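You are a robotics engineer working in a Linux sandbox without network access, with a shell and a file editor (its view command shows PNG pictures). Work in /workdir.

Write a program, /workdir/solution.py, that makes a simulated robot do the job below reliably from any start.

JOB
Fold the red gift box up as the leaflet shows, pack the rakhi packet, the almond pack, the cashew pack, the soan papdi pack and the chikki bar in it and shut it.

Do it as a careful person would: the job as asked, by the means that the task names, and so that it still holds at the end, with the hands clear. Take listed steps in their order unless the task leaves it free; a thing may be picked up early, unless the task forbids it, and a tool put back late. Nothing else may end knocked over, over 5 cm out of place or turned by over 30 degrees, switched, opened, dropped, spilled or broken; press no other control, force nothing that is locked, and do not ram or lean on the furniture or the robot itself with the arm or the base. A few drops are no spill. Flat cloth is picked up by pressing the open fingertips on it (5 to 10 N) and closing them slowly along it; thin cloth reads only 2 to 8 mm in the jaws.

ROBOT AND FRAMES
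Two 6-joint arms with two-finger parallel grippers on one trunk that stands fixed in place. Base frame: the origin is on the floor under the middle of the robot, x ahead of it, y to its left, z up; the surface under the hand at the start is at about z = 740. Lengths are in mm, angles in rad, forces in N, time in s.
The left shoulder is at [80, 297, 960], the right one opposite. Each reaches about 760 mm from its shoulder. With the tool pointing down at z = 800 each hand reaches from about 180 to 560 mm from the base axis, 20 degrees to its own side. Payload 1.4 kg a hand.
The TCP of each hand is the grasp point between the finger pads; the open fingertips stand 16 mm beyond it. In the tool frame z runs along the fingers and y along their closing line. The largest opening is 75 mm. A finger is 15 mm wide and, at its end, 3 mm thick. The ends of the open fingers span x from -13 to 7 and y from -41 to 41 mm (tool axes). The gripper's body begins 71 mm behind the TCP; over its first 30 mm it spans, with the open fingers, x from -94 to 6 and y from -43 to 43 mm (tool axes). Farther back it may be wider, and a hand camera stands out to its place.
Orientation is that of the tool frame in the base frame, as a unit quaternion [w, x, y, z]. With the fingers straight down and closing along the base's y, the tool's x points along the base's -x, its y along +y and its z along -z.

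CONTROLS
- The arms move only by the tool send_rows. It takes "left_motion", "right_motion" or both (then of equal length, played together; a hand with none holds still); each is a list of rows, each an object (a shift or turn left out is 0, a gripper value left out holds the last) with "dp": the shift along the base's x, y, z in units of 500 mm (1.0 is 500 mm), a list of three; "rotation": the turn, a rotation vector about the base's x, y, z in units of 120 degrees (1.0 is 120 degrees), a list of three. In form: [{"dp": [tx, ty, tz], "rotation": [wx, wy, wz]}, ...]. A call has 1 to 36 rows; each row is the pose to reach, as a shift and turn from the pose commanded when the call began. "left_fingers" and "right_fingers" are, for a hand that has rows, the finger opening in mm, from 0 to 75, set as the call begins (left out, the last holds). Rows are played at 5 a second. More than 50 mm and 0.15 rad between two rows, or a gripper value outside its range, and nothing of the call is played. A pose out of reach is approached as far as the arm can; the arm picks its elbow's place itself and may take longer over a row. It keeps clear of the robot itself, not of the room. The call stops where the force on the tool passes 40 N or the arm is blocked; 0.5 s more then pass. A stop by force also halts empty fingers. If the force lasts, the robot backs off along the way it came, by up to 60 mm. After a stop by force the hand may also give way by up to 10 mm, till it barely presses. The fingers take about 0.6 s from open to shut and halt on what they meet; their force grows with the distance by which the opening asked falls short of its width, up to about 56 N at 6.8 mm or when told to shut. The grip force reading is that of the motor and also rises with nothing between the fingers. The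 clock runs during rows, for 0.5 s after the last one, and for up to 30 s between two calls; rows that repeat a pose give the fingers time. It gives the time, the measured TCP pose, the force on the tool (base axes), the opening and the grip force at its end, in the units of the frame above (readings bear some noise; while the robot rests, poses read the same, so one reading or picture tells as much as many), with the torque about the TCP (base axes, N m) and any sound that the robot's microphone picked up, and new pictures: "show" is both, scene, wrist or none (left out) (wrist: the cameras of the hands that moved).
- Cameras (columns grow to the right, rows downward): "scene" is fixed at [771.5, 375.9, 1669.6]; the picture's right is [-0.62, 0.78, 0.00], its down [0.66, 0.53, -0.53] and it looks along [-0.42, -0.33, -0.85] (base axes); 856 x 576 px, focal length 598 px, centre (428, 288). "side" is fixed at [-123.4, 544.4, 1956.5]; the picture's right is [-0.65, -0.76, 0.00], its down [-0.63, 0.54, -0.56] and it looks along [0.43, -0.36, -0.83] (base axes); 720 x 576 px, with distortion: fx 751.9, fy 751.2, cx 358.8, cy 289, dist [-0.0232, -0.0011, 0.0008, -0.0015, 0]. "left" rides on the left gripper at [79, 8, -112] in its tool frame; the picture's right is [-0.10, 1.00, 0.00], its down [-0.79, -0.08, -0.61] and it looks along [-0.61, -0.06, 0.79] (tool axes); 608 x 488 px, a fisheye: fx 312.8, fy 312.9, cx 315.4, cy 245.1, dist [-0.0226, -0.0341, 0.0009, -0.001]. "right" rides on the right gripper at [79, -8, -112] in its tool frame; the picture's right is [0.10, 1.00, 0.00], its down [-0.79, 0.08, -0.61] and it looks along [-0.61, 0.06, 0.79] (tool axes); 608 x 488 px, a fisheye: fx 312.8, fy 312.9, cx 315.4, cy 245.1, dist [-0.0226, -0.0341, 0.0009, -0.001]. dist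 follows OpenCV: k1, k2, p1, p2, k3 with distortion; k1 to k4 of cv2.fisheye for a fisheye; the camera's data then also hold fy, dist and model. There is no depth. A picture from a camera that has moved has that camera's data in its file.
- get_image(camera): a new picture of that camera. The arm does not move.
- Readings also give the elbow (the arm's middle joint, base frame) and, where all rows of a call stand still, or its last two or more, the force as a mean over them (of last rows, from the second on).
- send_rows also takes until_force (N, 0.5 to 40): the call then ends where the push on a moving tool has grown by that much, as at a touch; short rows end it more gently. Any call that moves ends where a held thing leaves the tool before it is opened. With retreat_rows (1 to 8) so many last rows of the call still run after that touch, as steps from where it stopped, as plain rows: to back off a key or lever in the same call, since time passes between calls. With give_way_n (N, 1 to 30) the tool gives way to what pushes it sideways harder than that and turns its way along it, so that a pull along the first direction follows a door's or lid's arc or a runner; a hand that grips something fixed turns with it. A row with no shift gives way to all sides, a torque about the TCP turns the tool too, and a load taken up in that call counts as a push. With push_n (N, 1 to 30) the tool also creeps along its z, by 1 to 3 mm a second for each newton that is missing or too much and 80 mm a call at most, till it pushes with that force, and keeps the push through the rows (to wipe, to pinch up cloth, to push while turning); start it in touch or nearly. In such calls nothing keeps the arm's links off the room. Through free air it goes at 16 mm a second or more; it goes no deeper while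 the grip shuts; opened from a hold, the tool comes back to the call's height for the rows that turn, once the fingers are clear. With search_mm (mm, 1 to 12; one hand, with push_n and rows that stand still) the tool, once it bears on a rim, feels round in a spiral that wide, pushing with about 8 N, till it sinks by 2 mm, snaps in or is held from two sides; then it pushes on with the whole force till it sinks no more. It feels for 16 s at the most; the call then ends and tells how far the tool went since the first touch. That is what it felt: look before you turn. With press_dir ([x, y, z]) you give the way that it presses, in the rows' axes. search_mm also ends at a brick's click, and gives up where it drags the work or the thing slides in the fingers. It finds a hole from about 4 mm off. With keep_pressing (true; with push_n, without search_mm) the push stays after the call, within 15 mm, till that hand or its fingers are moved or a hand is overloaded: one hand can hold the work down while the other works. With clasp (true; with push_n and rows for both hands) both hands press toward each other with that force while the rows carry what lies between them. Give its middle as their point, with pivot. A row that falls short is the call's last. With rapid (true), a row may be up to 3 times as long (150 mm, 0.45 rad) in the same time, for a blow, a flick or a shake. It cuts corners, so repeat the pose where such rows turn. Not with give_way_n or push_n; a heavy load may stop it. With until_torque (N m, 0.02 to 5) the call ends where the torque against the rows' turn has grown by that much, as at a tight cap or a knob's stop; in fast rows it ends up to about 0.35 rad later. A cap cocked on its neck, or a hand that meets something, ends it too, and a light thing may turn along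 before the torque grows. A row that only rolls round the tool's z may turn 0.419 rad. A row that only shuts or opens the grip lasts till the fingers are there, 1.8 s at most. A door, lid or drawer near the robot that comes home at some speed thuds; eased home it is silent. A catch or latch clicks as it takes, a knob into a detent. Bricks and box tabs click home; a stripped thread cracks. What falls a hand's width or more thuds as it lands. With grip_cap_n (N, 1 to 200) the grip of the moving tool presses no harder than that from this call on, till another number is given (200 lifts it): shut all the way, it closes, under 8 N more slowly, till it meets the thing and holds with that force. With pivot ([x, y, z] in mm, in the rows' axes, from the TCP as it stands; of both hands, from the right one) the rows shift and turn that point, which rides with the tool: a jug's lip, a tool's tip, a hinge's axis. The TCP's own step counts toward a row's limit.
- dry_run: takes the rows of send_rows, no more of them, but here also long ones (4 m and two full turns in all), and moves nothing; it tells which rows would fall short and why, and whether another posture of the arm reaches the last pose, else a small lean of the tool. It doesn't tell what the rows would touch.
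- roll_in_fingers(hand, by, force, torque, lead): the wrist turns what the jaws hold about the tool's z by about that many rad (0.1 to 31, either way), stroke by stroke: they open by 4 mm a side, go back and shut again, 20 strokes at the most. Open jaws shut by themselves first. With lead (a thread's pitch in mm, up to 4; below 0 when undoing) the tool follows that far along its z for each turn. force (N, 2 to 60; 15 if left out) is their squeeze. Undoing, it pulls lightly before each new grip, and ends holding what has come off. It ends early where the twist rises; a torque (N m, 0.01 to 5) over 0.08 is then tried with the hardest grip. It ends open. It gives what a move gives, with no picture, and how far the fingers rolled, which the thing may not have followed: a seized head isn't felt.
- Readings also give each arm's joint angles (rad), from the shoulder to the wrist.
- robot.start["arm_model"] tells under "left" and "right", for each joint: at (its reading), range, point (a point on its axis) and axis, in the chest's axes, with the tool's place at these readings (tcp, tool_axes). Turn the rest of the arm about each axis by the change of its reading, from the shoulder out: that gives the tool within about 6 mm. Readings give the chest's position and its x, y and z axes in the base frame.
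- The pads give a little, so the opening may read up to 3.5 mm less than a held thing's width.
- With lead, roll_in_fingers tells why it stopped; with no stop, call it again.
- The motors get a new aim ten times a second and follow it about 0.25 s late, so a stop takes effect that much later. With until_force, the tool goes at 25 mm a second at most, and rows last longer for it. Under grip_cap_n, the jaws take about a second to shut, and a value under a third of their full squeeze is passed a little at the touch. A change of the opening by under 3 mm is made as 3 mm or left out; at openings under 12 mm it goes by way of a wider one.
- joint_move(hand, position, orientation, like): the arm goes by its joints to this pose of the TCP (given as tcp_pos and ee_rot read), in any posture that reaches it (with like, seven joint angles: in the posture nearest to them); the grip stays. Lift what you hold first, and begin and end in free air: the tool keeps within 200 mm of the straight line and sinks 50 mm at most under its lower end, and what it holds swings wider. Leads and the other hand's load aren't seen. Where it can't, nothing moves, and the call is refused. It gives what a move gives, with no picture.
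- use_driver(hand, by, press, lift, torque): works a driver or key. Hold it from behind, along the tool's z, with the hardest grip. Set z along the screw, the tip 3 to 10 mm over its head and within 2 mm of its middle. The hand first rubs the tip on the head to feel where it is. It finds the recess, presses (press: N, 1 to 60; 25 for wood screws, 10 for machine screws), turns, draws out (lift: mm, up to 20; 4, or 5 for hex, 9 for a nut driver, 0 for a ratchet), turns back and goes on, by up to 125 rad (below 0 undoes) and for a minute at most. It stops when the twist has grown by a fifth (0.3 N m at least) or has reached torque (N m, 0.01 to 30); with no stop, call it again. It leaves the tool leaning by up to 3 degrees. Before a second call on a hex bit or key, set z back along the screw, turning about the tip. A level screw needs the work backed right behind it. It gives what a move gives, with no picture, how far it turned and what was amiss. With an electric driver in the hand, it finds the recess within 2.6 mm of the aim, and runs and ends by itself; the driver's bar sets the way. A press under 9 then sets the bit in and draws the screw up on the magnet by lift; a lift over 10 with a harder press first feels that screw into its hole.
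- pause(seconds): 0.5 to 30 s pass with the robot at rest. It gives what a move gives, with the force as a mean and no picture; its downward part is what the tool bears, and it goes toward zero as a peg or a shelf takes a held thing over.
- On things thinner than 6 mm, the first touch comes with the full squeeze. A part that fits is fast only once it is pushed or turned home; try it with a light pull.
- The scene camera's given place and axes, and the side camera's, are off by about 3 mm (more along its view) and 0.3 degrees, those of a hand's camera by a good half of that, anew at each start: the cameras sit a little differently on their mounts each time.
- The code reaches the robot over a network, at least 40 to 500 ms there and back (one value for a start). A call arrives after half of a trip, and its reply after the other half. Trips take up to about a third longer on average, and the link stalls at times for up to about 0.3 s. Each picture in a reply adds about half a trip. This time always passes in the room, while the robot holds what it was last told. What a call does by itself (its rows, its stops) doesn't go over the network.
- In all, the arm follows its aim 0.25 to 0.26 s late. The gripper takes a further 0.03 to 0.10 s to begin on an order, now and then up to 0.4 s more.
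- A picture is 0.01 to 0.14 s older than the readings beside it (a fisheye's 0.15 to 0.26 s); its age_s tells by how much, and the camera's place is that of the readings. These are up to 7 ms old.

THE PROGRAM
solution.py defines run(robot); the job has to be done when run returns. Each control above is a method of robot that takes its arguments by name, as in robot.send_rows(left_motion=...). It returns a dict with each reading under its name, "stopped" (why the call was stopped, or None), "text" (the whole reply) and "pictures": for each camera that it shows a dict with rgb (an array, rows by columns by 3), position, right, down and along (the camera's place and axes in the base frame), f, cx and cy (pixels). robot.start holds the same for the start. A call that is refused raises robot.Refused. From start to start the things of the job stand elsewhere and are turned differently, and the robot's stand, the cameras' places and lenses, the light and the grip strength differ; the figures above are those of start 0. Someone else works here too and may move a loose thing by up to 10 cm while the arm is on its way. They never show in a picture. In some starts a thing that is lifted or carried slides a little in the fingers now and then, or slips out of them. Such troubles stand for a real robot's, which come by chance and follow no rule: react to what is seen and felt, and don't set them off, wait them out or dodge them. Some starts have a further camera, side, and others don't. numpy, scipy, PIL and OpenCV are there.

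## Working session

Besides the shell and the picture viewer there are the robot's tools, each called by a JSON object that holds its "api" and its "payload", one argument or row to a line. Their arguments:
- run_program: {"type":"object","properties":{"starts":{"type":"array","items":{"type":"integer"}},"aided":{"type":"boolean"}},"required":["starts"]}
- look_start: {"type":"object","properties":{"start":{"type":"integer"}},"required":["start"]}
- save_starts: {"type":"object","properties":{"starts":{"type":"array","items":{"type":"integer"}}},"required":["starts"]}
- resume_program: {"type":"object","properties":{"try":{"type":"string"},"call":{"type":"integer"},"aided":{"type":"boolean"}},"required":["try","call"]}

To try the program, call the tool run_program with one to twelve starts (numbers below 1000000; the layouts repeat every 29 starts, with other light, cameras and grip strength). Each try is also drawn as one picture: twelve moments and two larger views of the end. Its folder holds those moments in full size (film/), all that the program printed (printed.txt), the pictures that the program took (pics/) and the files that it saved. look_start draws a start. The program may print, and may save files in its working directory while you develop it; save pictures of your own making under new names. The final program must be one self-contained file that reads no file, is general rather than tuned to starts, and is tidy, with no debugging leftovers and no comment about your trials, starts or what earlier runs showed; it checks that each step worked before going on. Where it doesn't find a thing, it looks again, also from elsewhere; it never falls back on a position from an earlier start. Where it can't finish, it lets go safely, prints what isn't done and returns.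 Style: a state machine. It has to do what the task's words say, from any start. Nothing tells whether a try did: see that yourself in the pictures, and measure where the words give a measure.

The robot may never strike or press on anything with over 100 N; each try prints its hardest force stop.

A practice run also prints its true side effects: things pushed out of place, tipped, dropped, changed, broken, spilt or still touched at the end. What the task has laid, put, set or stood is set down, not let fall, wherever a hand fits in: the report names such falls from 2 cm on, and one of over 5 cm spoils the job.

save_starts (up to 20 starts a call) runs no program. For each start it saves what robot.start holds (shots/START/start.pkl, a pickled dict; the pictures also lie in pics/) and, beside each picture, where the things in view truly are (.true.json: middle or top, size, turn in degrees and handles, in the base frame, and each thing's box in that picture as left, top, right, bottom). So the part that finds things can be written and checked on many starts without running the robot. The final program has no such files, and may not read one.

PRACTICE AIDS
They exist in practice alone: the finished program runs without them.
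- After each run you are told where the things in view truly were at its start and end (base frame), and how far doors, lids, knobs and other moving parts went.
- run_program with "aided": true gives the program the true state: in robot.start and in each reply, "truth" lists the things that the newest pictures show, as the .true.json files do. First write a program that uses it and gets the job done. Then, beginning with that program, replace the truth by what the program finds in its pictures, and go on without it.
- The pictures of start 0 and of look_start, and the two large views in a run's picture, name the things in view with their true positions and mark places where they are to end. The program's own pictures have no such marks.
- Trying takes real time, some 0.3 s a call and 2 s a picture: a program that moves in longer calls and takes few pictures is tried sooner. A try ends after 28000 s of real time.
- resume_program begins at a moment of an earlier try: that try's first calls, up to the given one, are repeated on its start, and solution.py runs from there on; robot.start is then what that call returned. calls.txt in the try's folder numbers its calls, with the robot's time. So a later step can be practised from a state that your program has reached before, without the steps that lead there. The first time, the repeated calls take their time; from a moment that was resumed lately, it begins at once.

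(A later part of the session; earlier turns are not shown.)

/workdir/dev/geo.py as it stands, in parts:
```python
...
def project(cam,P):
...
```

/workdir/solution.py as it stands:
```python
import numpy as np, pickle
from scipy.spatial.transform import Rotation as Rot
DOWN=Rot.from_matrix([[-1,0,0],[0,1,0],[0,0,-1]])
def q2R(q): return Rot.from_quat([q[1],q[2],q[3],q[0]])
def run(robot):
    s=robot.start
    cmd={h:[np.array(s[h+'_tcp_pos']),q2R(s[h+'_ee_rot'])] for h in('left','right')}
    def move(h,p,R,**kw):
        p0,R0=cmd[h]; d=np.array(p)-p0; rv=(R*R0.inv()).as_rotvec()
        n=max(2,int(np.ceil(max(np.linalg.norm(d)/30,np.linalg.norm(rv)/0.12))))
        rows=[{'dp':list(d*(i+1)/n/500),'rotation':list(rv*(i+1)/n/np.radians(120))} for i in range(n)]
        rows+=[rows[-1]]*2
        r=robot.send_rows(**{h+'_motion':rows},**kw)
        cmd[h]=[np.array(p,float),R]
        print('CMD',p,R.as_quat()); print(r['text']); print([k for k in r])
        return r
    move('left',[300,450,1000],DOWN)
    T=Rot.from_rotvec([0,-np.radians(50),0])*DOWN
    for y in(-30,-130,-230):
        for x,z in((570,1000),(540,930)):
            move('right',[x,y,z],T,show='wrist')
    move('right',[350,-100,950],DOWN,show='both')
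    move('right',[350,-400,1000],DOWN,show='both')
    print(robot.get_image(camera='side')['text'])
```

View /tmp/a.png

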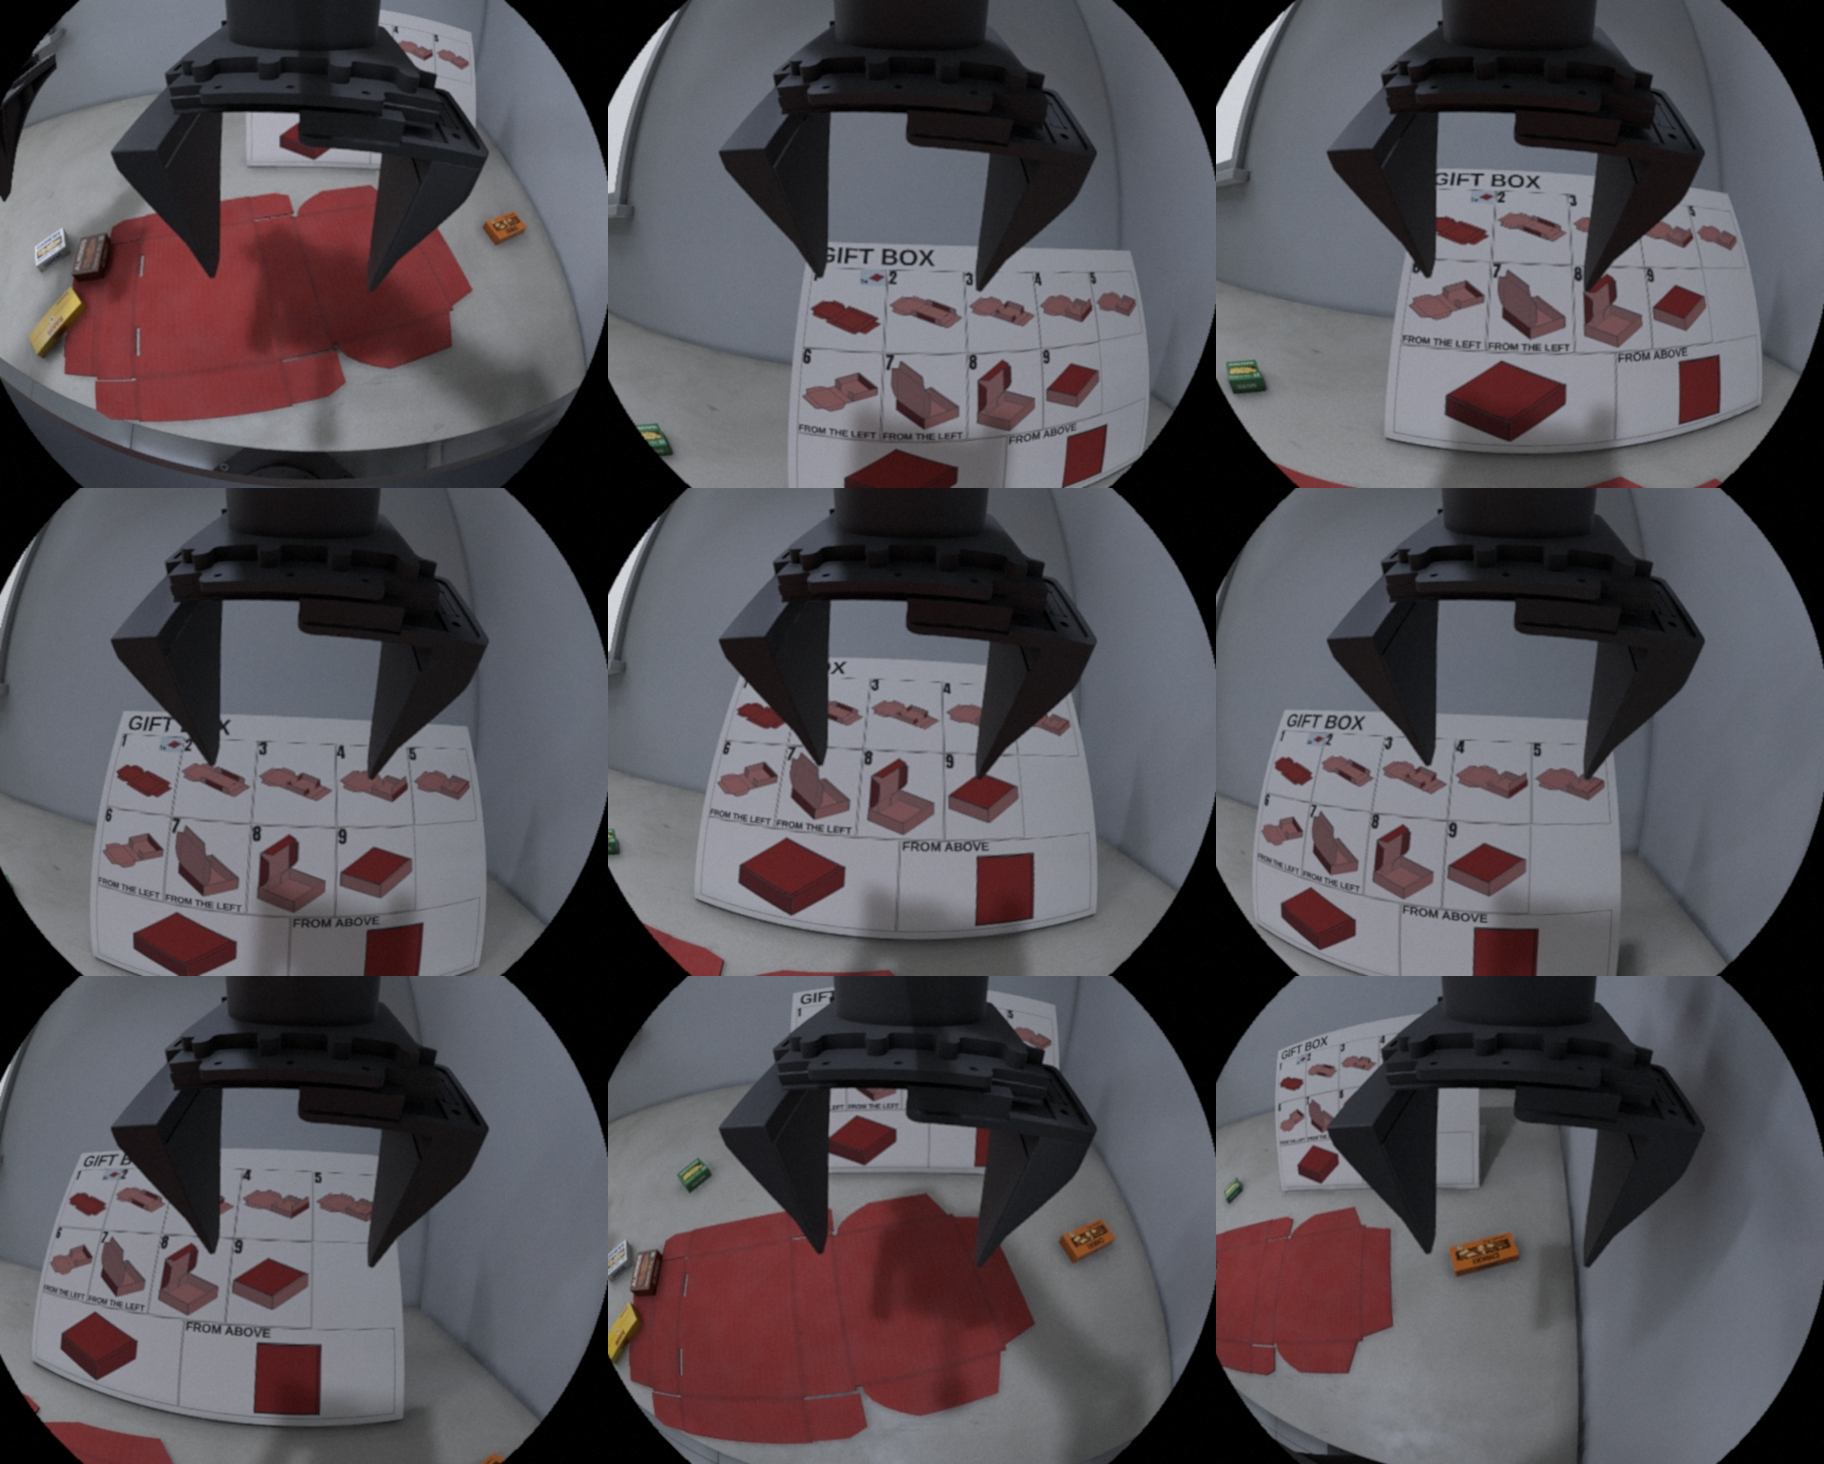

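```bash
cd /workdir; python3 - <<'E'
from PIL import Image
import numpy as np
im=Image.open('runs/003_start0/pics/002_right.png').rotate(180).crop((185,260,540,445)).resize((1775,925),Image.LANCZOS)
im=np.clip(np.array(im)*1.6,0,255).astype('u1')
im2=Image.open('runs/003_start0/pics/005_right.png').rotate(180).crop((120,240,475,425)).resize((1775,925),Image.LANCZOS)
im2=np.clip(np.array(im2)*1.6,0,255).astype('u1')
Image.fromarray(np.vstack([im,im2])).save('/tmp/a.png')
E
```

```text
(no output)
```

View /tmp/a.png

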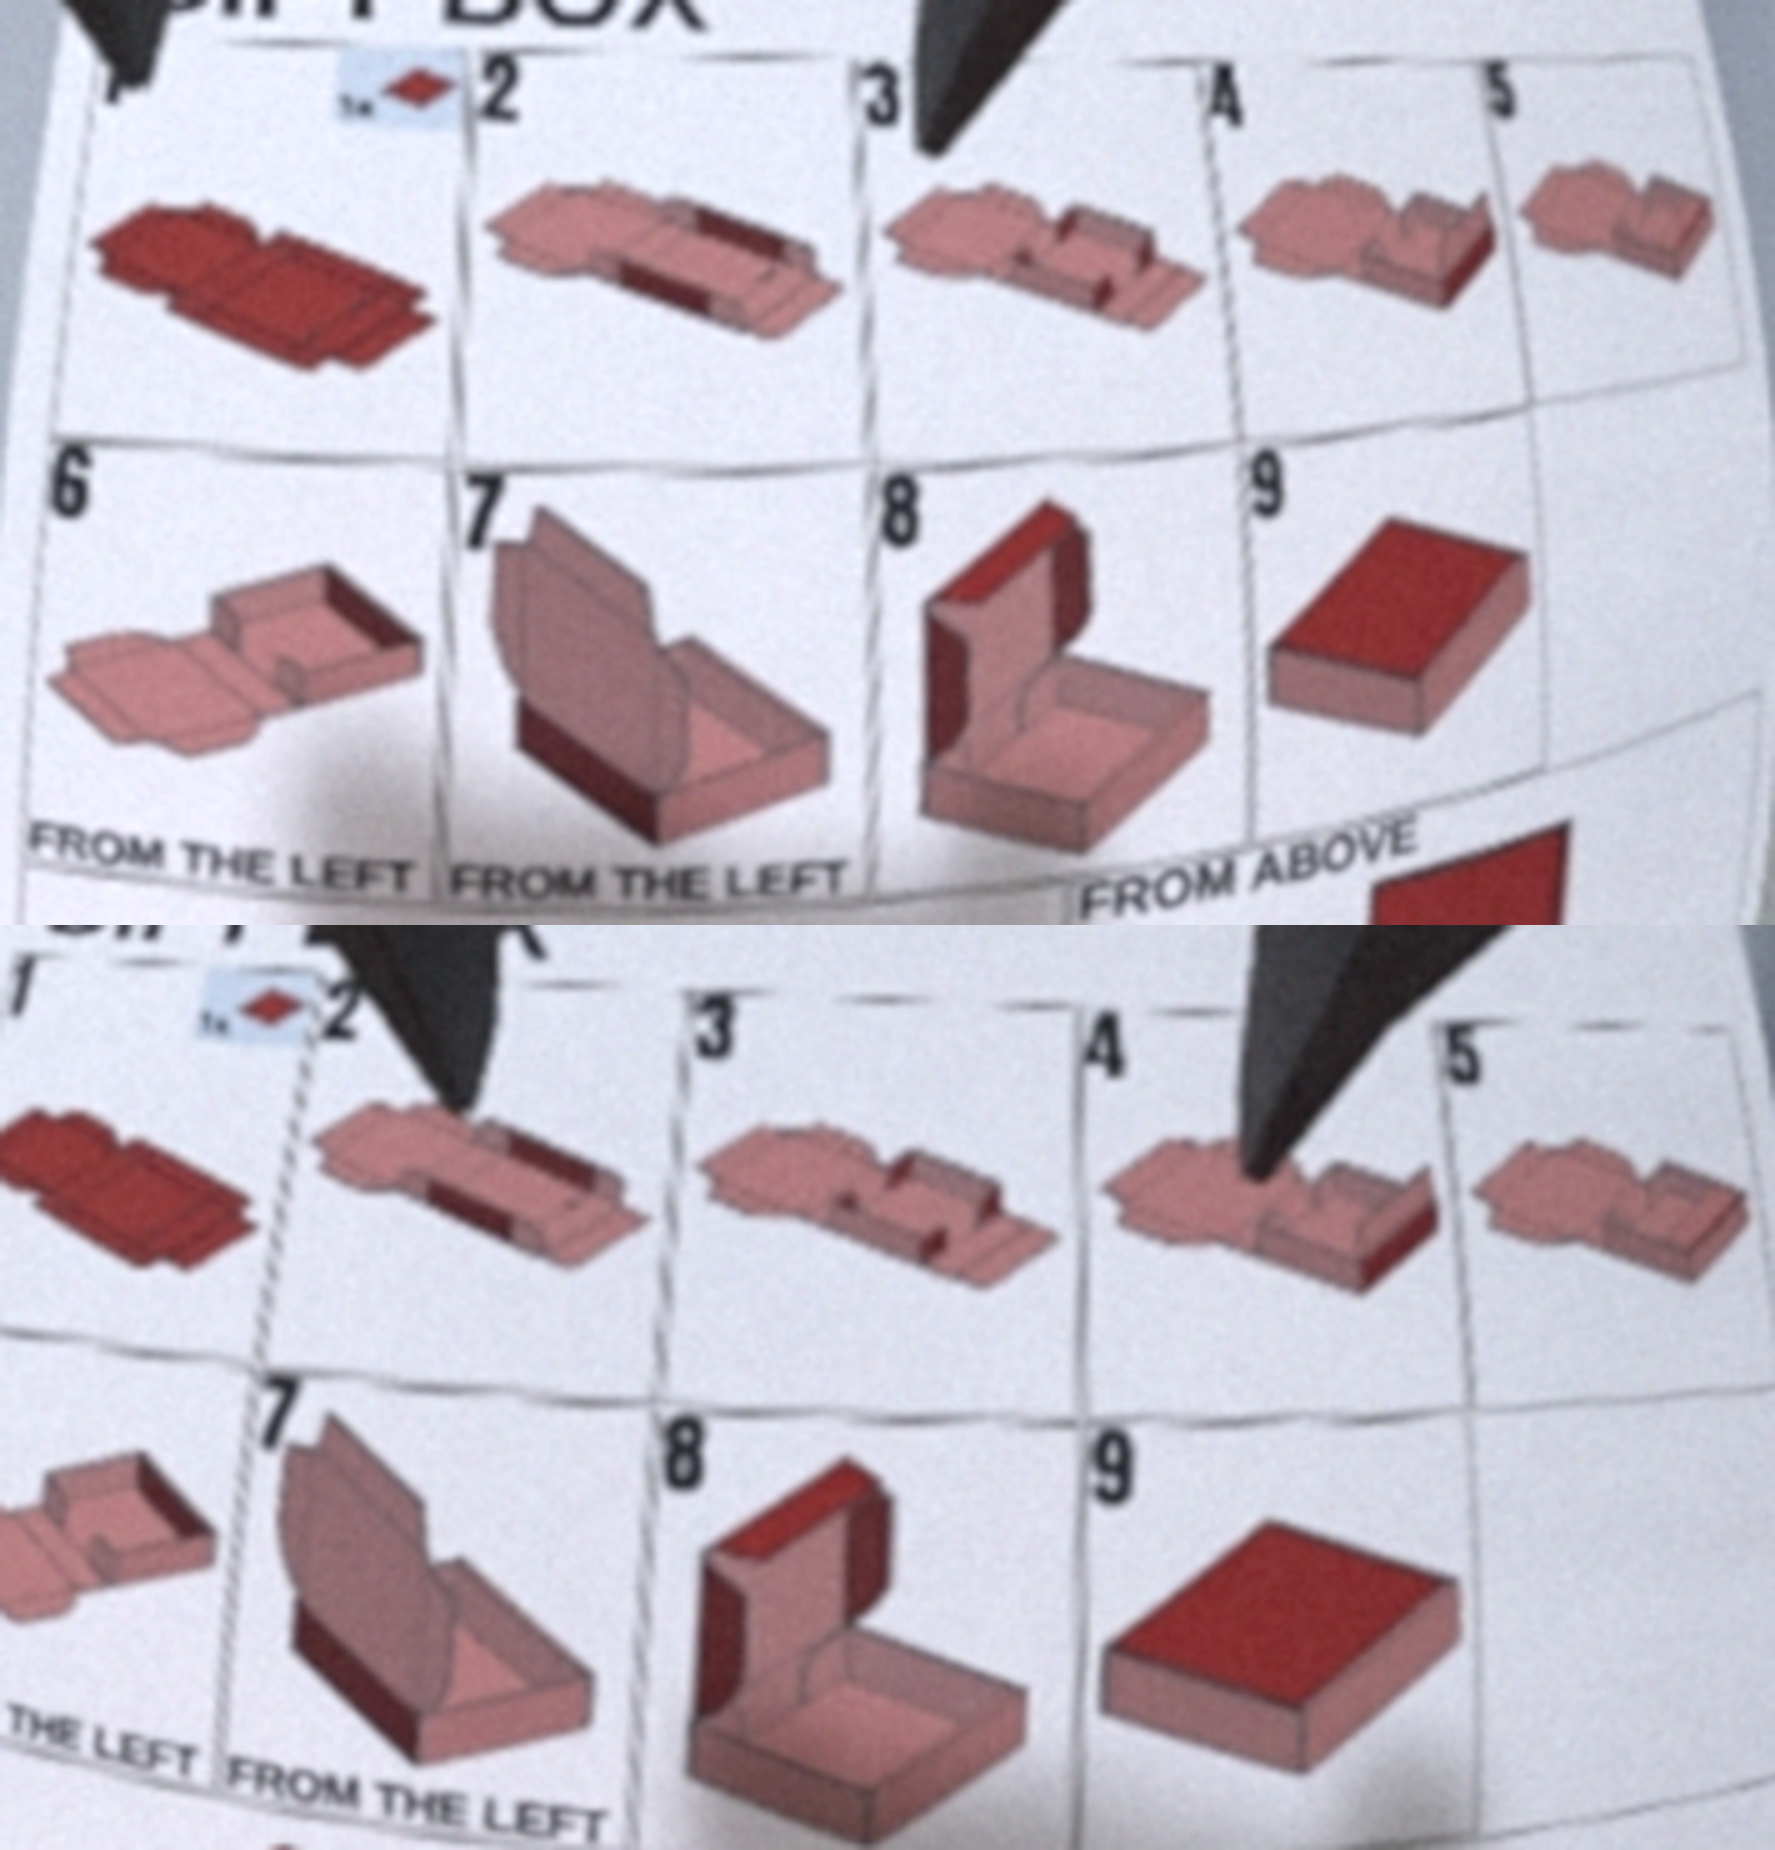

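```bash
cd /workdir; cat > dev/rect.py <<'E'
import sys; sys.path.insert(0,'dev')
from geo import *
import pickle,json
from PIL import Image
S=3.0
xs=np.arange(-175,175,1/S); ys=np.arange(-220,370,1/S)
X,Y=np.meshgrid(xs,ys)
def truth(s):
    th={}
    for c in ['scene','left','right','side']:
        for x in json.load(open(f'shots/{s}/pics/000_{c}.true.json'))['things']: th[x['name']]=x
    return th
def rect(cam,c,a,z=742.5):
    P=np.c_[c[0]+np.cos(a)*X.ravel()-np.sin(a)*Y.ravel(),c[1]+np.sin(a)*X.ravel()+np.cos(a)*Y.ravel(),np.full(X.size,z)]
    uv=project(cam,P).astype('f4')-0.5
    return cv2.remap(cam['rgb'],uv[:,0].reshape(X.shape),uv[:,1].reshape(X.shape),cv2.INTER_CUBIC)
def red(im):
    f=im.astype('f4'); return np.clip(((f[...,0]-f[...,1:].mean(-1))/(f.sum(-1)+10)-0.05)/0.25,0,1)
if __name__=='__main__':
    L=[]
    for s,c in [(5,'scene'),(12,'scene'),(3,'scene'),(4,'scene'),(13,'scene'),(23,'scene'),(25,'scene'),(17,'scene'),(5,'side'),(18,'side'),(19,'side'),(12,'side'),(24,'scene'),(18,'scene'),(11,'scene'),(27,'scene'),(20,'scene'),(15,'side')]:
        d=pickle.load(open(f'shots/{s}/start.pkl','rb'))['pictures'][c]; b=truth(s)['red gift box']
        im=rect(d,b['centre'],np.radians(b['yaw'])); L.append(im); L.append(im[:,::-1].copy())
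    ref=np.mean([red(i) for i in L],0).astype('f4')
    for it in range(2):
        out=[]
        for im in L:
            W=np.eye(2,3,dtype='f4')
            _,W=cv2.findTransformECC(ref[::3,::3].copy(),red(im)[::3,::3].copy(),W,cv2.MOTION_EUCLIDEAN); W[:,2]*=3
            o=cv2.warpAffine(im,W,ref.shape[::-1],flags=cv2.INTER_CUBIC|cv2.WARP_INVERSE_MAP).astype('f4')
            o*=150/np.median(o[500:900,400:650,0]); out.append(o)
        m=np.median(out,0); ref=red(m)
    m=np.clip(m*1.2,0,255).astype('u1'); np.save('dev/blank_avg.npy',m)
    m=m[:,int(175*S)-30:].copy(); m=cv2.resize(m,None,fx=1,fy=1)
    m=np.ascontiguousarray(m.transpose(1,0,2))
    for y in range(-200,360,20):
        u=int((y+220)*S); cv2.line(m,(u,0),(u,12),(255,255,0)); cv2.putText(m,str(y),(u-14,26),0,.4,(255,255,0))
    for x in range(0,175,10):
        v=int(x*S+30); cv2.line(m,(0,v),(12,v),(0,0,0)); cv2.putText(m,str(x),(14,v+4),0,.4,(0,0,0))
    Image.fromarray(m).save('/tmp/a.png')
E
python3 dev/rect.py
```

```text
(no output)
```

View /tmp/a.png

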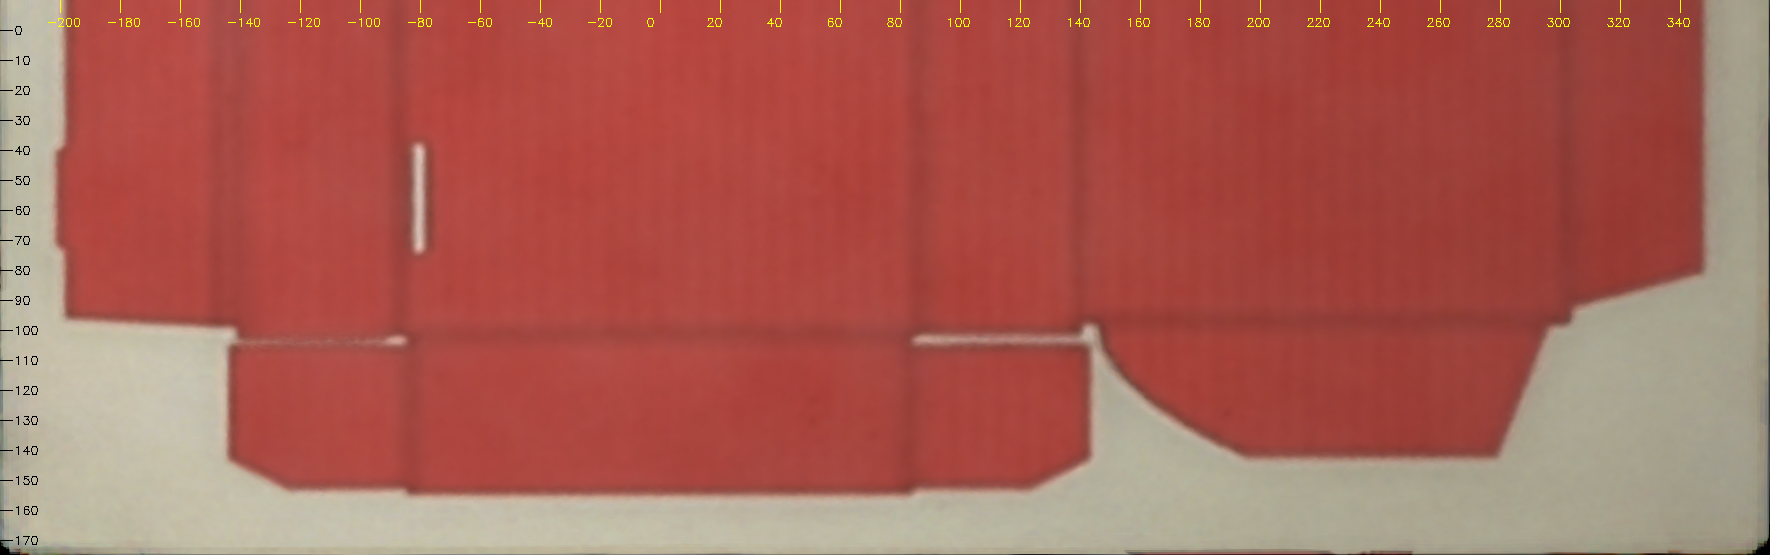

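```bash
cd /workdir; python3 - <<'E'
import numpy as np, cv2
m=np.load('dev/blank_avg.npy').astype('f4')
g=m[...,1]  # green: low on red
r=(m[...,0]-m[...,1])
mask=(r>45).astype('u1')
cs,_=cv2.findContours(mask,cv2.RETR_CCOMP,cv2.CHAIN_APPROX_NONE)
for c in cs:
    if len(c)<60: continue
    p=cv2.approxPolyDP(c,1.6,True)[:,0]/3+[-175,-220]
    p=p[p[:,0]>0]
    print([tuple(np.round(q,1).tolist()) for q in p])
E
cat > dev/kin.py <<'E'
import numpy as np, pickle
from scipy.spatial.transform import Rotation as Rot
def rot(axis,a): return Rot.from_rotvec(np.asarray(axis,float)/np.linalg.norm(axis)*a).as_matrix()
def fk_model(m,q):
    p=np.array(m['tcp']); R=np.array(m['tool_axes']).T; pts=[np.array(x) for x in m['point']]; ax=[np.array(x) for x in m['axis']]
    for j in range(6,-1,-1):
        if j==2: continue
        Q=rot(m['axis'][j],q[j]-m['at'][j]); o=np.array(m['point'][j])
        p=o+Q@(p-o); R=Q@R
        for k in range(j+1,7): pts[k]=o+Q@(pts[k]-o); ax[k]=Q@ax[k]
    return p,R,pts,ax
if __name__=='__main__':
    np.set_printoptions(precision=3,suppress=True,linewidth=200)
    for s in (0,4,11):
        d=pickle.load(open(f'shots/{s}/start.pkl','rb'))
        for h in('left','right'):
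            p,R,pts,ax=fk_model(d['arm_model'][h],[0,0,0,np.pi/2,0,np.pi/2,0])
            print(s,h,p,R.round(3).tolist())
            if s==0: print(np.c_[pts,ax])
E
python3 dev/kin.py
```

```text
[(3.3, 347.3), (4.7, 348.0), (7.0, 347.3), (17.3, 347.3), (19.3, 348.0), (22.3, 347.3), (27.7, 348.0), (33.7, 347.3), (38.7, 348.0), (39.3, 347.3), (60.7, 348.0), (62.0, 347.3), (63.7, 348.0), (69.0, 347.3), (75.0, 348.0), (78.3, 347.3), (81.0, 345.7), (82.3, 342.7), (84.0, 334.0), (85.3, 332.3), (87.0, 326.0), (86.7, 324.0), (88.7, 319.0), (90.3, 309.3), (91.3, 308.7), (92.7, 304.7), (93.7, 304.7), (94.0, 303.3), (97.0, 301.7), (98.0, 298.0), (99.7, 297.0), (99.7, 295.3), (107.3, 293.0), (111.3, 290.7), (112.3, 291.0), (112.3, 290.3), (116.0, 289.7), (120.7, 287.0), (128.0, 285.0), (131.0, 283.0), (135.3, 281.7), (136.0, 280.7), (140.0, 279.7), (142.3, 275.7), (141.7, 266.7), (142.3, 265.7), (142.0, 249.3), (142.7, 245.7), (142.7, 236.3), (142.0, 235.0), (142.0, 232.3), (142.7, 232.0), (142.7, 229.7), (142.0, 229.7), (142.0, 224.0), (142.7, 222.7), (142.0, 217.0), (142.7, 210.0), (142.0, 208.3), (142.7, 207.3), (142.0, 205.3), (142.7, 202.3), (142.3, 196.3), (141.3, 193.3), (140.3, 193.0), (137.0, 183.7), (136.3, 184.3), (135.7, 183.7), (136.0, 182.0), (133.7, 179.7), (132.3, 175.7), (130.3, 173.7), (130.7, 173.0), (129.7, 172.7), (129.7, 170.0), (128.0, 169.3), (127.0, 167.3), (124.7, 165.7), (124.3, 163.3), (123.7, 163.7), (118.0, 157.0), (115.0, 155.0), (115.0, 154.0), (112.0, 152.7), (107.3, 148.3), (98.7, 146.3), (98.3, 141.7), (102.0, 138.3), (102.7, 136.3), (105.7, 142.0), (110.3, 143.7), (116.0, 144.0), (118.7, 143.0), (124.3, 143.0), (125.0, 143.7), (135.3, 143.0), (136.3, 143.7), (141.7, 143.0), (145.0, 140.0), (148.3, 134.0), (148.0, 133.0), (151.7, 127.0), (152.3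, 122.7), (153.3, 121.3), (153.3, 88.3), (152.7, 87.3), (153.3, 86.3), (153.7, 87.0), (154.0, 84.3), (153.3, 82.7), (155.0, 81.7), (154.7, 71.0), (155.3, 69.7), (155.3, 62.0), (154.7, 61.3), (155.3, 57.3), (154.7, 52.0), (155.3, 51.0), (154.7, 42.3), (155.3, 40.0), (154.7, 37.0), (155.3, 35.3), (154.3, 25.3), (155.3, 13.7), (154.7, 12.7), (155.3, -18.0), (154.7, -19.7), (155.3, -23.7), (154.7, -28.7), (155.3, -30.3), (154.7, -32.3), (155.3, -39.3), (154.7, -39.7), (155.3, -45.3), (154.7, -66.3), (155.3, -67.7), (154.7, -69.0), (154.7, -74.7), (155.3, -77.7), (154.7, -82.7), (154.0, -82.7), (152.7, -86.7), (153.3, -88.0), (153.0, -94.0), (153.7, -94.7), (153.0, -97.0), (153.3, -106.7), (152.7, -107.3), (153.7, -111.0), (153.3, -115.0), (152.7, -114.7), (153.3, -116.0), (152.7, -117.7), (153.0, -125.0), (150.7, -130.0), (148.7, -132.3), (145.0, -141.0), (142.7, -143.7), (137.0, -144.3), (133.3, -143.7), (112.3, -144.0), (106.3, -143.3), (105.0, -142.0), (105.3, -141.3), (103.7, -140.7), (101.3, -140.7), (99.7, -141.7), (98.3, -148.0), (99.0, -151.3), (98.0, -157.3), (98.3, -163.0), (97.7, -165.0), (97.7, -177.3), (96.3, -194.7), (94.0, -198.0), (90.0, -199.0), (82.7, -198.0), (81.3, -199.0), (79.3, -199.0), (79.3, -198.3), (75.3, -198.7), (70.3, -201.3), (65.7, -202.0), (65.0, -201.3), (61.7, -201.7), (60.0, -201.0), (58.7, -201.7), (57.7, -201.0), (52.7, -201.3), (51.7, -202.0), (50.3, -201.0), (48.3, -201.7), (43.0, -200.7), (40.0, -201.0), (37.3, -198.3), (35.3, -199.0), (30.7, -197.7), (21.3, -198.7), (13.7, -198.0), (12.0, -198.7), (10.3, -198.0), (8.7, -198.7), (4.7, -198.0)]
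[(103.0, 87.3), (104.0, 87.7), (103.3, 91.7), (104.3, 95.3), (103.3, 99.3), (102.0, 98.0), (102.3, 93.3), (101.3, 92.7), (102.7, 90.3), (102.0, 89.3)]
[]
[(39.3, -81.0), (40.0, -82.0), (44.3, -83.0), (51.7, -82.7), (51.7, -82.0), (53.7, -83.0), (60.3, -83.0), (61.3, -82.3), (67.3, -83.0), (71.3, -82.7), (72.7, -80.7), (72.0, -79.0), (70.7, -78.3), (60.7, -78.0), (60.7, -78.7), (59.0, -78.0), (52.7, -78.3), (52.0, -79.0), (41.0, -78.3), (39.7, -79.3)]
[]
0 left [565.342 299.977 280.03 ] [[-0.0, 0.0, 1.0], [0.0, 1.0, -0.0], [-1.0, -0.0, 0.0]]
[[ 60.    300.    -40.9     0.      0.     -1.   ]
 [ 79.991 299.94    0.      0.      1.      0.   ]
 [ 79.991 299.94    0.      0.      0.      0.   ]
 [ 79.951 299.997 263.964   0.      1.     -0.   ]
 [324.968 299.952 324.037   0.      1.     -0.   ]
 [399.035 300.009 363.577  -0.      0.      1.   ]
 [434.27  299.953 324.023  -1.      0.     -0.   ]]
0 right [ 565.285 -299.935  279.965] [[0.0, -0.0, 1.0], [0.0, 1.0, 0.0], [-1.0, 0.0, 0.0]]
[[  60.    -300.     -40.9      0.       0.       1.   ]
 [  80.032 -299.972    0.      -0.       1.       0.   ]
 [  80.032 -299.972    0.       0.       0.       0.   ]
 [  79.986 -299.986  264.007   -0.       1.      -0.   ]
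 [ 325.034 -300.03   323.964   -0.       1.       0.   ]
 [ 399.051 -300.027  363.453    0.       0.      -1.   ]
 [ 434.335 -299.999  323.916    1.       0.       0.   ]]
4 left [565.191 300.005 280.133] [[0.0, 0.0, 1.0], [0.0, 1.0, -0.0], [-1.0, -0.0, 0.0]]
4 right [ 565.289 -300.048  279.942] [[-0.0, 0.0, 1.0], [0.0, 1.0, -0.0], [-1.0, 0.0, -0.0]]
11 left [565.216 299.984 280.034] [[0.0, -0.0, 1.0], [0.0, 1.0, 0.0], [-1.0, -0.0, 0.0]]
11 right [ 565.338 -299.978  279.976] [[0.0, -0.0, 1.0], [0.0, 1.0, 0.0], [-1.0, 0.0, 0.0]]
```

```bash
cd /workdir; cat > dev/core.py <<'E'
import numpy as np, cv2, pickle, os
from scipy.spatial.transform import Rotation as Rot
HANDS=('left','right'); SIDE={'left':1,'right':-1}
X,Y,Z=np.eye(3)
rad=np.radians
DOWN=np.diag([-1.,1,-1])
def turn(axis,a): return Rot.from_rotvec(np.asarray(axis,float)/np.linalg.norm(axis)*a).as_matrix()
def rotvec(R): return Rot.from_matrix(R).as_rotvec()
def from_rotvec(v): return Rot.from_rotvec(v).as_matrix()
def q2R(q): return Rot.from_quat([q[1],q[2],q[3],q[0]]).as_matrix()
def Rz(a): c,s=np.cos(a),np.sin(a); return np.array([[c,-s,0],[s,c,0],[0,0,1]])
def Ry(a): c,s=np.cos(a),np.sin(a); return np.array([[c,0,s],[0,1,0],[-s,0,c]])
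def Rx(a): c,s=np.cos(a),np.sin(a); return np.array([[1,0,0],[0,c,-s],[0,s,c]])
TOOL0=np.array([[0.,0,1],[0,1,0],[-1,0,0]])
WRIST=np.array([44.,0,166.3])
LO=np.array([-2.5,-1.536,-1.536,-1.536,-1.536,-2.059]); HI=np.array([2.5,2.059,1.483,1.536,1.536,2.059])
def canon(hand,q):
    s=SIDE[hand]; return np.array([-s*q[0],q[1],q[3]-np.pi/2,q[4],s*(q[5]-np.pi/2),-s*q[6]])
def chain(hand,q):
    R=Rz(q[0]); b=np.array([60.,300*SIDE[hand],960]); sh=b+R@[20,0,0]; ax=[Z,R[:,1],R[:,1],R[:,1]]
    R=R@Ry(q[1]); el=sh+R@[0,0,264]
    R=R@Ry(q[2]); w1=el+R@[245,0,60]
    R=R@Ry(q[3]); w=w1+R@[74,0,0]; ax.append(R[:,2])
    R=R@Rz(q[4]); ax.append(R[:,0]); R=R@Rx(q[5])@TOOL0
    return w+R@WRIST,R,np.array([b,sh,el,w1,w,w]),np.array(ax)
def fk(hand,q): return chain(hand,q)[:2]
def ik(hand,p,R):
    """joint angles and the smallest margin (rad) to a limit"""
    w=p-R@WRIST-[60,300*SIDE[hand],960]; a=np.arctan2(w[1],w[0])
    M=Rz(-a)@R@TOOL0.T
    q4=np.arcsin(np.clip(M[1,0],-1,1)); pitch=np.arctan2(-M[2,0],M[0,0]); q5=np.arctan2(-M[1,2],M[1,1])
    r=np.hypot(w[0],w[1])-20-74*np.cos(pitch); z=w[2]+74*np.sin(pitch)
    L=np.hypot(245,60); d=np.hypot(r,z); c=(d*d-264**2-L*L)/(2*264*L)
    e=np.arccos(np.clip(c,-1,1)); q1=np.arctan2(r,z)-np.arctan2(L*np.sin(e),264+L*np.cos(e))
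    q2=e-np.arctan2(245,60)
    q=np.array([a,q1,q2,pitch-q1-q2,q4,q5])
    m=min(np.min(q-LO),np.min(HI-q),(264+L-6-d)/100)
    return q,m
def line(a,b,step=30,ang=0.11,least=1):
    d=b[0]-a[0]; rv=rotvec(b[1]@a[1].T)
    n=max(least,int(np.ceil(max(np.linalg.norm(d)/step,np.linalg.norm(rv)/ang))))
    return [(a[0]+d*i/n,from_rotvec(rv*i/n)@a[1]) for i in range(1,n+1)]
class Bot:
    def __init__(s,robot):
        s.robot=robot; s.last=robot.start; s.log=[]; s.n=0
        s.cmd={h:s.read(h) for h in HANDS}
        s.record('start',{},robot.start)
    def record(s,tag,kw,r):
        d={k:v for k,v in r.items() if k!='pictures'}
        d['pictures']={c:{**p,'rgb':cv2.imencode('.png',p['rgb'])[1]} for c,p in (r.get('pictures') or {}).items()}
        d['tag']=tag; d['kw']={k:v for k,v in kw.items() if 'motion' not in k}; d['cmd']=dict(s.cmd); d['n']=s.n
        with open('log.pkl','ab') as f: pickle.dump(d,f)
    def read(s,h): return np.array(s.last[h+'_tcp_pos']),q2R(s.last[h+'_ee_rot'])
    def force(s,h): return np.array(s.last.get(h+'_mean force',s.last[h+'_contact_force']))
    def play(s,paths,tag='',**kw):
        n=max(map(len,paths.values())); paths={h:list(p)+[p[-1]]*(n-len(p)) for h,p in paths.items()}
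        for i in range(0,n,36):
            k=dict(kw)
            if i+36<n: k.pop('show',None)
            for h,p in paths.items():
                p0,R0=s.cmd[h]
                k[h+'_motion']=[{'dp':((a-p0)/500).tolist(),'rotation':(rotvec(R@R0.T)/rad(120)).tolist()} for a,R in p[i:i+36]]
            r=s.last=s.robot.send_rows(**k); s.n+=1
            for h,p in paths.items(): s.cmd[h]=s.read(h) if r['stopped'] else p[i:i+36][-1]
            s.record(tag,k,r)
            if r['stopped']: break
        return r
    def move(s,h,p,R=None,step=30,hold=1,**kw):
        R=s.cmd[h][1] if R is None else R
        path=line(s.cmd[h],(np.array(p,float),R),step)
        return s.play({h:path+[path[-1]]*hold},**kw)
    def jmove(s,h,p,R,hold=2,**kw):
        q0=ik(h,*s.cmd[h])[0]; q1,m=ik(h,np.array(p,float),R)
        if m<0: print('unreachable',h,p,q1.round(2)); return
        P=[fk(h,q0+(q1-q0)*t) for t in np.linspace(0,1,20)]
        n=max(2,int(np.ceil(19*max(max(np.linalg.norm(a[0]-b[0])/40,np.linalg.norm(rotvec(a[1]@b[1].T))/0.13) for a,b in zip(P,P[1:])))))
        path=[fk(h,q0+(q1-q0)*t) for t in np.linspace(0,1,n+1)[1:]]
        return s.play({h:path+[path[-1]]*hold},**kw)
    def snap(s,c,tag=''):
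        r=s.robot.get_image(camera=c); s.n+=1; s.record(tag,{},r); return r
def truth(r): return {x['name'].replace('red gift box ',''):x for x in (r['truth']['things'] if isinstance(r['truth'],dict) else r['truth'])}
E
cat > dev/e1.py <<'E'
def run(robot):
    b=Bot(robot); print(os.getcwd(),os.path.exists('/workdir/dev/core.py'))
    rng=np.random.default_rng(1)
    park={'left':[250,480,1000],'right':[250,-400,1000]}
    for h in HANDS: b.jmove(h,park[h],DOWN)
    b.snap('scene')
    for h in HANDS:
        k=0
        while k<12:
            p=np.array([rng.uniform(280,520),rng.uniform(-130,200) if h=='left' else rng.uniform(-200,130),rng.uniform(800,940)])
            R=from_rotvec([rng.uniform(-.5,.5),rng.uniform(-.5,.2),0])@Rz(rng.uniform(-1.6,1.6))@DOWN
            if ik(h,p,R)[1]<0.1: continue
            b.jmove(h,b.cmd[h][0]*[1,1,0]+[0,0,max(900,b.cmd[h][0][2])],b.cmd[h][1],hold=0)
            b.jmove(h,p,R,show='wrist',tag='cal'); k+=1
        b.jmove(h,park[h],DOWN)
    # right hand shown to the left camera
    b.jmove('left',[420,130,1040],Rz(rad(-20))@DOWN)
    for roll in(0,90,-90):
        R=Rz(rad(70))@Rx(rad(roll))@TOOL0
        b.jmove('right',[350,60,900],R,tag='hand',right_fingers=75); b.snap('left','hand')
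        b.move('right',[350,60,900],hold=4,right_fingers=0); b.snap('left','hand')
E
cat > dev/build.sh <<'E'
#!/bin/bash
cd /workdir; cat "${@/#/dev/}" > solution.py; python3 -m py_compile solution.py && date
E
chmod +x dev/build.sh; python3 - <<'E'
import sys; sys.path.insert(0,'dev')
from core import *
d=pickle.load(open('shots/4/start.pkl','rb'))
for h in HANDS:
    q=canon(h,d[h+'_joint angles']); p,R=fk(h,q); print(q.round(3),p.round(1),d[h+'_tcp_pos'],rotvec(R@q2R(d[h+'_ee_rot']).T).round(3),ik(h,p,R))
for roll in(0,90,-90):
    print(ik('right',np.array([350,60,900.]),Rz(rad(70))@Rx(rad(roll))@TOOL0))
print(ik('left',np.array([420,130,1040.]),Rz(rad(-20))@DOWN))
E
dev/build.sh core.py e1.py
```

```text
[ 0.897  0.387 -0.107  1.278  0.012  0.895] [248.2 594.  954.2] [247.9, 593.8, 953.8] [ 0.001 -0.     0.   ] (array([ 0.897     ,  0.387     , -0.10679633,  1.278     ,  0.01220367,
        0.895     ]), np.float64(0.25800000000000023))
[ 0.846  0.449 -0.185  1.306  0.005  0.843] [271.9 -10.  951.6] [272.1, -9.8, 952.1] [-0.002  0.001 -0.001] (array([ 0.846     ,  0.449     , -0.18479633,  1.306     ,  0.00479633,
        0.843     ]), np.float64(0.22999999999999976))
(array([ 0.71821579,  0.55504548,  0.94788768, -1.50293316,  0.50351469,
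       -0.        ]), np.float64(0.0330668359135593))
(array([ 0.60224558,  0.78511941,  0.81641418, -1.60153359,  0.61948489,
        1.57079633]), np.float64(-0.06553359257995317))
(array([ 0.85107435,  0.75775742,  0.9917743 , -1.74953172,  0.37065613,
       -1.57079633]), np.float64(-0.21353171965265028))
(array([-0.43202165,  0.92150293, -1.33062532,  1.97991871,  0.        ,
       -0.0829558 ]), np.float64(-0.44391871322042364))
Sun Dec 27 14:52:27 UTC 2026
```

```bash
cd /workdir; python3 - <<'E'
import re
s=open('dev/e1.py').read()
s=s.replace("b.jmove('left',[420,130,1040],Rz(rad(-20))@DOWN)","b.jmove('left',[400,50,985],DOWN)")
s=s.replace("R=Rz(rad(70))@Rx(rad(roll))@TOOL0","R=Rz(rad(70))@Ry(rad(15))@Rx(rad(roll))@TOOL0").replace("[350,60,900]","[400,90,840]")
s=s.replace("    b.jmove('left',[400,50,985],DOWN)\n","    b.jmove('right',[400,90,860],Rz(rad(70))@Ry(rad(15))@TOOL0)\n    b.jmove('left',[400,70,990],DOWN)\n")
open('dev/e1.py','w').write(s)
import sys; sys.path.insert(0,'dev')
from core import *
for roll in(0,90,-90):
    print(ik('right',np.array([400,90,840.]),Rz(rad(70))@Ry(rad(15))@Rx(rad(roll))@TOOL0))
print(ik('left',np.array([400,70,990.]),DOWN))
E
dev/build.sh core.py e1.py
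```

```text
(array([ 0.71276001,  0.67664019,  0.61183775, -0.9907555 ,  0.4900555 ,
       -0.14343131]), np.float64(0.5452444970483443))
(array([ 0.60145576,  0.849097  ,  0.52199639, -1.05298654,  0.5961404 ,
        1.38798   ]), np.float64(0.48301345836273124))
(array([ 0.80626459,  0.79283539,  0.72448514, -1.23242371,  0.40048318,
       -1.68448079]), np.float64(0.30357629250949714))
(array([-0.53965322,  0.81099284, -0.92914789,  1.68895137,  0.        ,
       -0.53965322]), np.float64(-0.15295137240611067))
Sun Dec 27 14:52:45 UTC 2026
```

{"api": "run_program", "payload": {
  "starts": [12],
  "aided": true
}}

```text
start 12: the program ran to its end; ended at 138 s after 66 calls; force stops 0; side effects: none; picture: runs/004_start12/film.png
truly, at the start (base frame, mm): red gift box middle [408.0, 62.0, 742.0], turned -170.0 degrees; rakhi packet middle [321.0, 450.0, 748.0], turned -17.0 degrees; red gift box inside top [408.0, 61.0, 743.0], turned -170.0 degrees; almond pack middle [437.0, 437.0, 750.0], turned -163.0 degrees; cashew pack middle [535.0, 453.0, 750.0], turned -93.0 degrees; soan papdi pack middle [339.0, 312.0, 750.0], turned -61.0 degrees; chikki bar middle [442.0, -360.0, 748.0], turned -114.0 degrees; red gift box inner wall middle [377.0, 232.0, 742.0], turned to 0.0 degrees (shut 90.0, open 0.0); red gift box right lid wing middle [333.0, -180.0, 742.0], turned to 0.0 degrees (shut 90.0, open 0.0); red gift box lid flap middle [466.0, -257.0, 742.0], turned to -0.0 degrees (shut 90.0, open 0.0); red gift box wall top middle [382.0, 203.0, 742.0], turned to -0.0 degrees (shut 90.0, open 0.0); red gift box front wall middle [387.0, 174.0, 742.0], turned to -0.0 degrees (shut 90.0, open 0.0); red gift box right front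 ear middle [262.0, 150.0, 742.0], turned to -0.0 degrees (shut 90.0, open 0.0); red gift box lid middle [448.0, -155.0, 741.0], turned to 0.1 degrees (shut 90.0, open 0.0); red gift box left front ear middle [513.0, 196.0, 742.0], turned to -0.0 degrees (shut 90.0, open 0.0); red gift box right back ear middle [302.0, -72.0, 742.0], turned to -0.0 degrees (shut 90.0, open 0.0)
truly, at the end (base frame, mm): red gift box middle [456.0, 65.0, 742.0], turned -162.0 degrees; rakhi packet middle [321.0, 450.0, 748.0], turned -17.0 degrees; red gift box inside top [457.0, 63.0, 743.0], turned -162.0 degrees; almond pack middle [437.0, 437.0, 750.0], turned -163.0 degrees; cashew pack middle [535.0, 453.0, 750.0], turned -93.0 degrees; soan papdi pack middle [339.0, 312.0, 750.0], turned -61.0 degrees; chikki bar middle [442.0, -360.0, 748.0], turned -114.0 degrees; red gift box front wall middle [421.0, 172.0, 742.0], turned to -0.0 degrees (shut 90.0, open 0.0); red gift box right side middle [335.0, 25.0, 742.0], turned to 0.0 degrees (shut 90.0, open 0.0); red gift box wall top middle [412.0, 201.0, 741.0], turned to 0.0 degrees (shut 90.0, open 0.0); red gift box right front ear middle [300.0, 132.0, 742.0], turned to 0.2 degrees (shut 90.0, open 0.0); red gift box inner wall middle [402.0, 229.0, 742.0], turned to 0.0 degrees (shut 90.0, open 0.0); red gift box back wall middle [492.0, -43.0, 742.0], turned to 0.0 degrees (shut 90.0, open 0.0); red gift box left side middle [578.0, 105.0, 742.0], turned to 0.0 degrees (shut 90.0, open 0.0); red gift box right back ear middle [370.0, -82.0, 742.0], turned to 0.0 degrees (shut 90.0, open 0.0); red gift box left front ear middle [543.0, 212.0, 742.0], turned to 0.1 degrees (shut 90.0, open 0.0)
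truly, parts that move: red gift box inner wall turns from 90 (shut) to 0 (open) degrees: 0 at the start, 0 to 0 on the way, 0 at the end; red gift box right lid wing turns from 90 (shut) to 0 (open) degrees: 0 at the start, 0 to 0 on the way, 0 at the end; red gift box lid flap turns from 90 (shut) to 0 (open) degrees: -0 at the start, -0 to -0 on the way, -0 at the end; red gift box wall top turns from 90 (shut) to 0 (open) degrees: -0 at the start, -0 to -0 on the way, 0 at the end; red gift box front wall turns from 90 (shut) to 0 (open) degrees: -0 at the start, -0 to -0 on the way, -0 at the end; red gift box right front ear turns from 90 (shut) to 0 (open) degrees: -0 at the start, -0 to 0.2 on the way, 0.2 at the end; red gift box lid turns from 90 (shut) to 0 (open) degrees: 0.1 at the start, 0.1 to 0.1 on the way, 0.1 at the end; red gift box left front ear turns from 90 (shut) to 0 (open) degrees: -0 at the start, -0 to 0.1 on the way, 0.1 at the end
/workdir/runs/004_start12 True
unreachable left [400, 70, 990] [-0.54  0.81 -0.93  1.69  0.   -0.54]
```

```bash
cd /workdir; ls runs runs/*12; tail -3 runs/*12/calls.txt
```

```text
runs:
003_start0
004_start12

runs/004_start12:
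calls.txt
film
film.png
log.pkl
pics
printed.txt
solution.py
64 135.2 s get_image
65 138.0 s send_rows
66 138.2 s get_image
```

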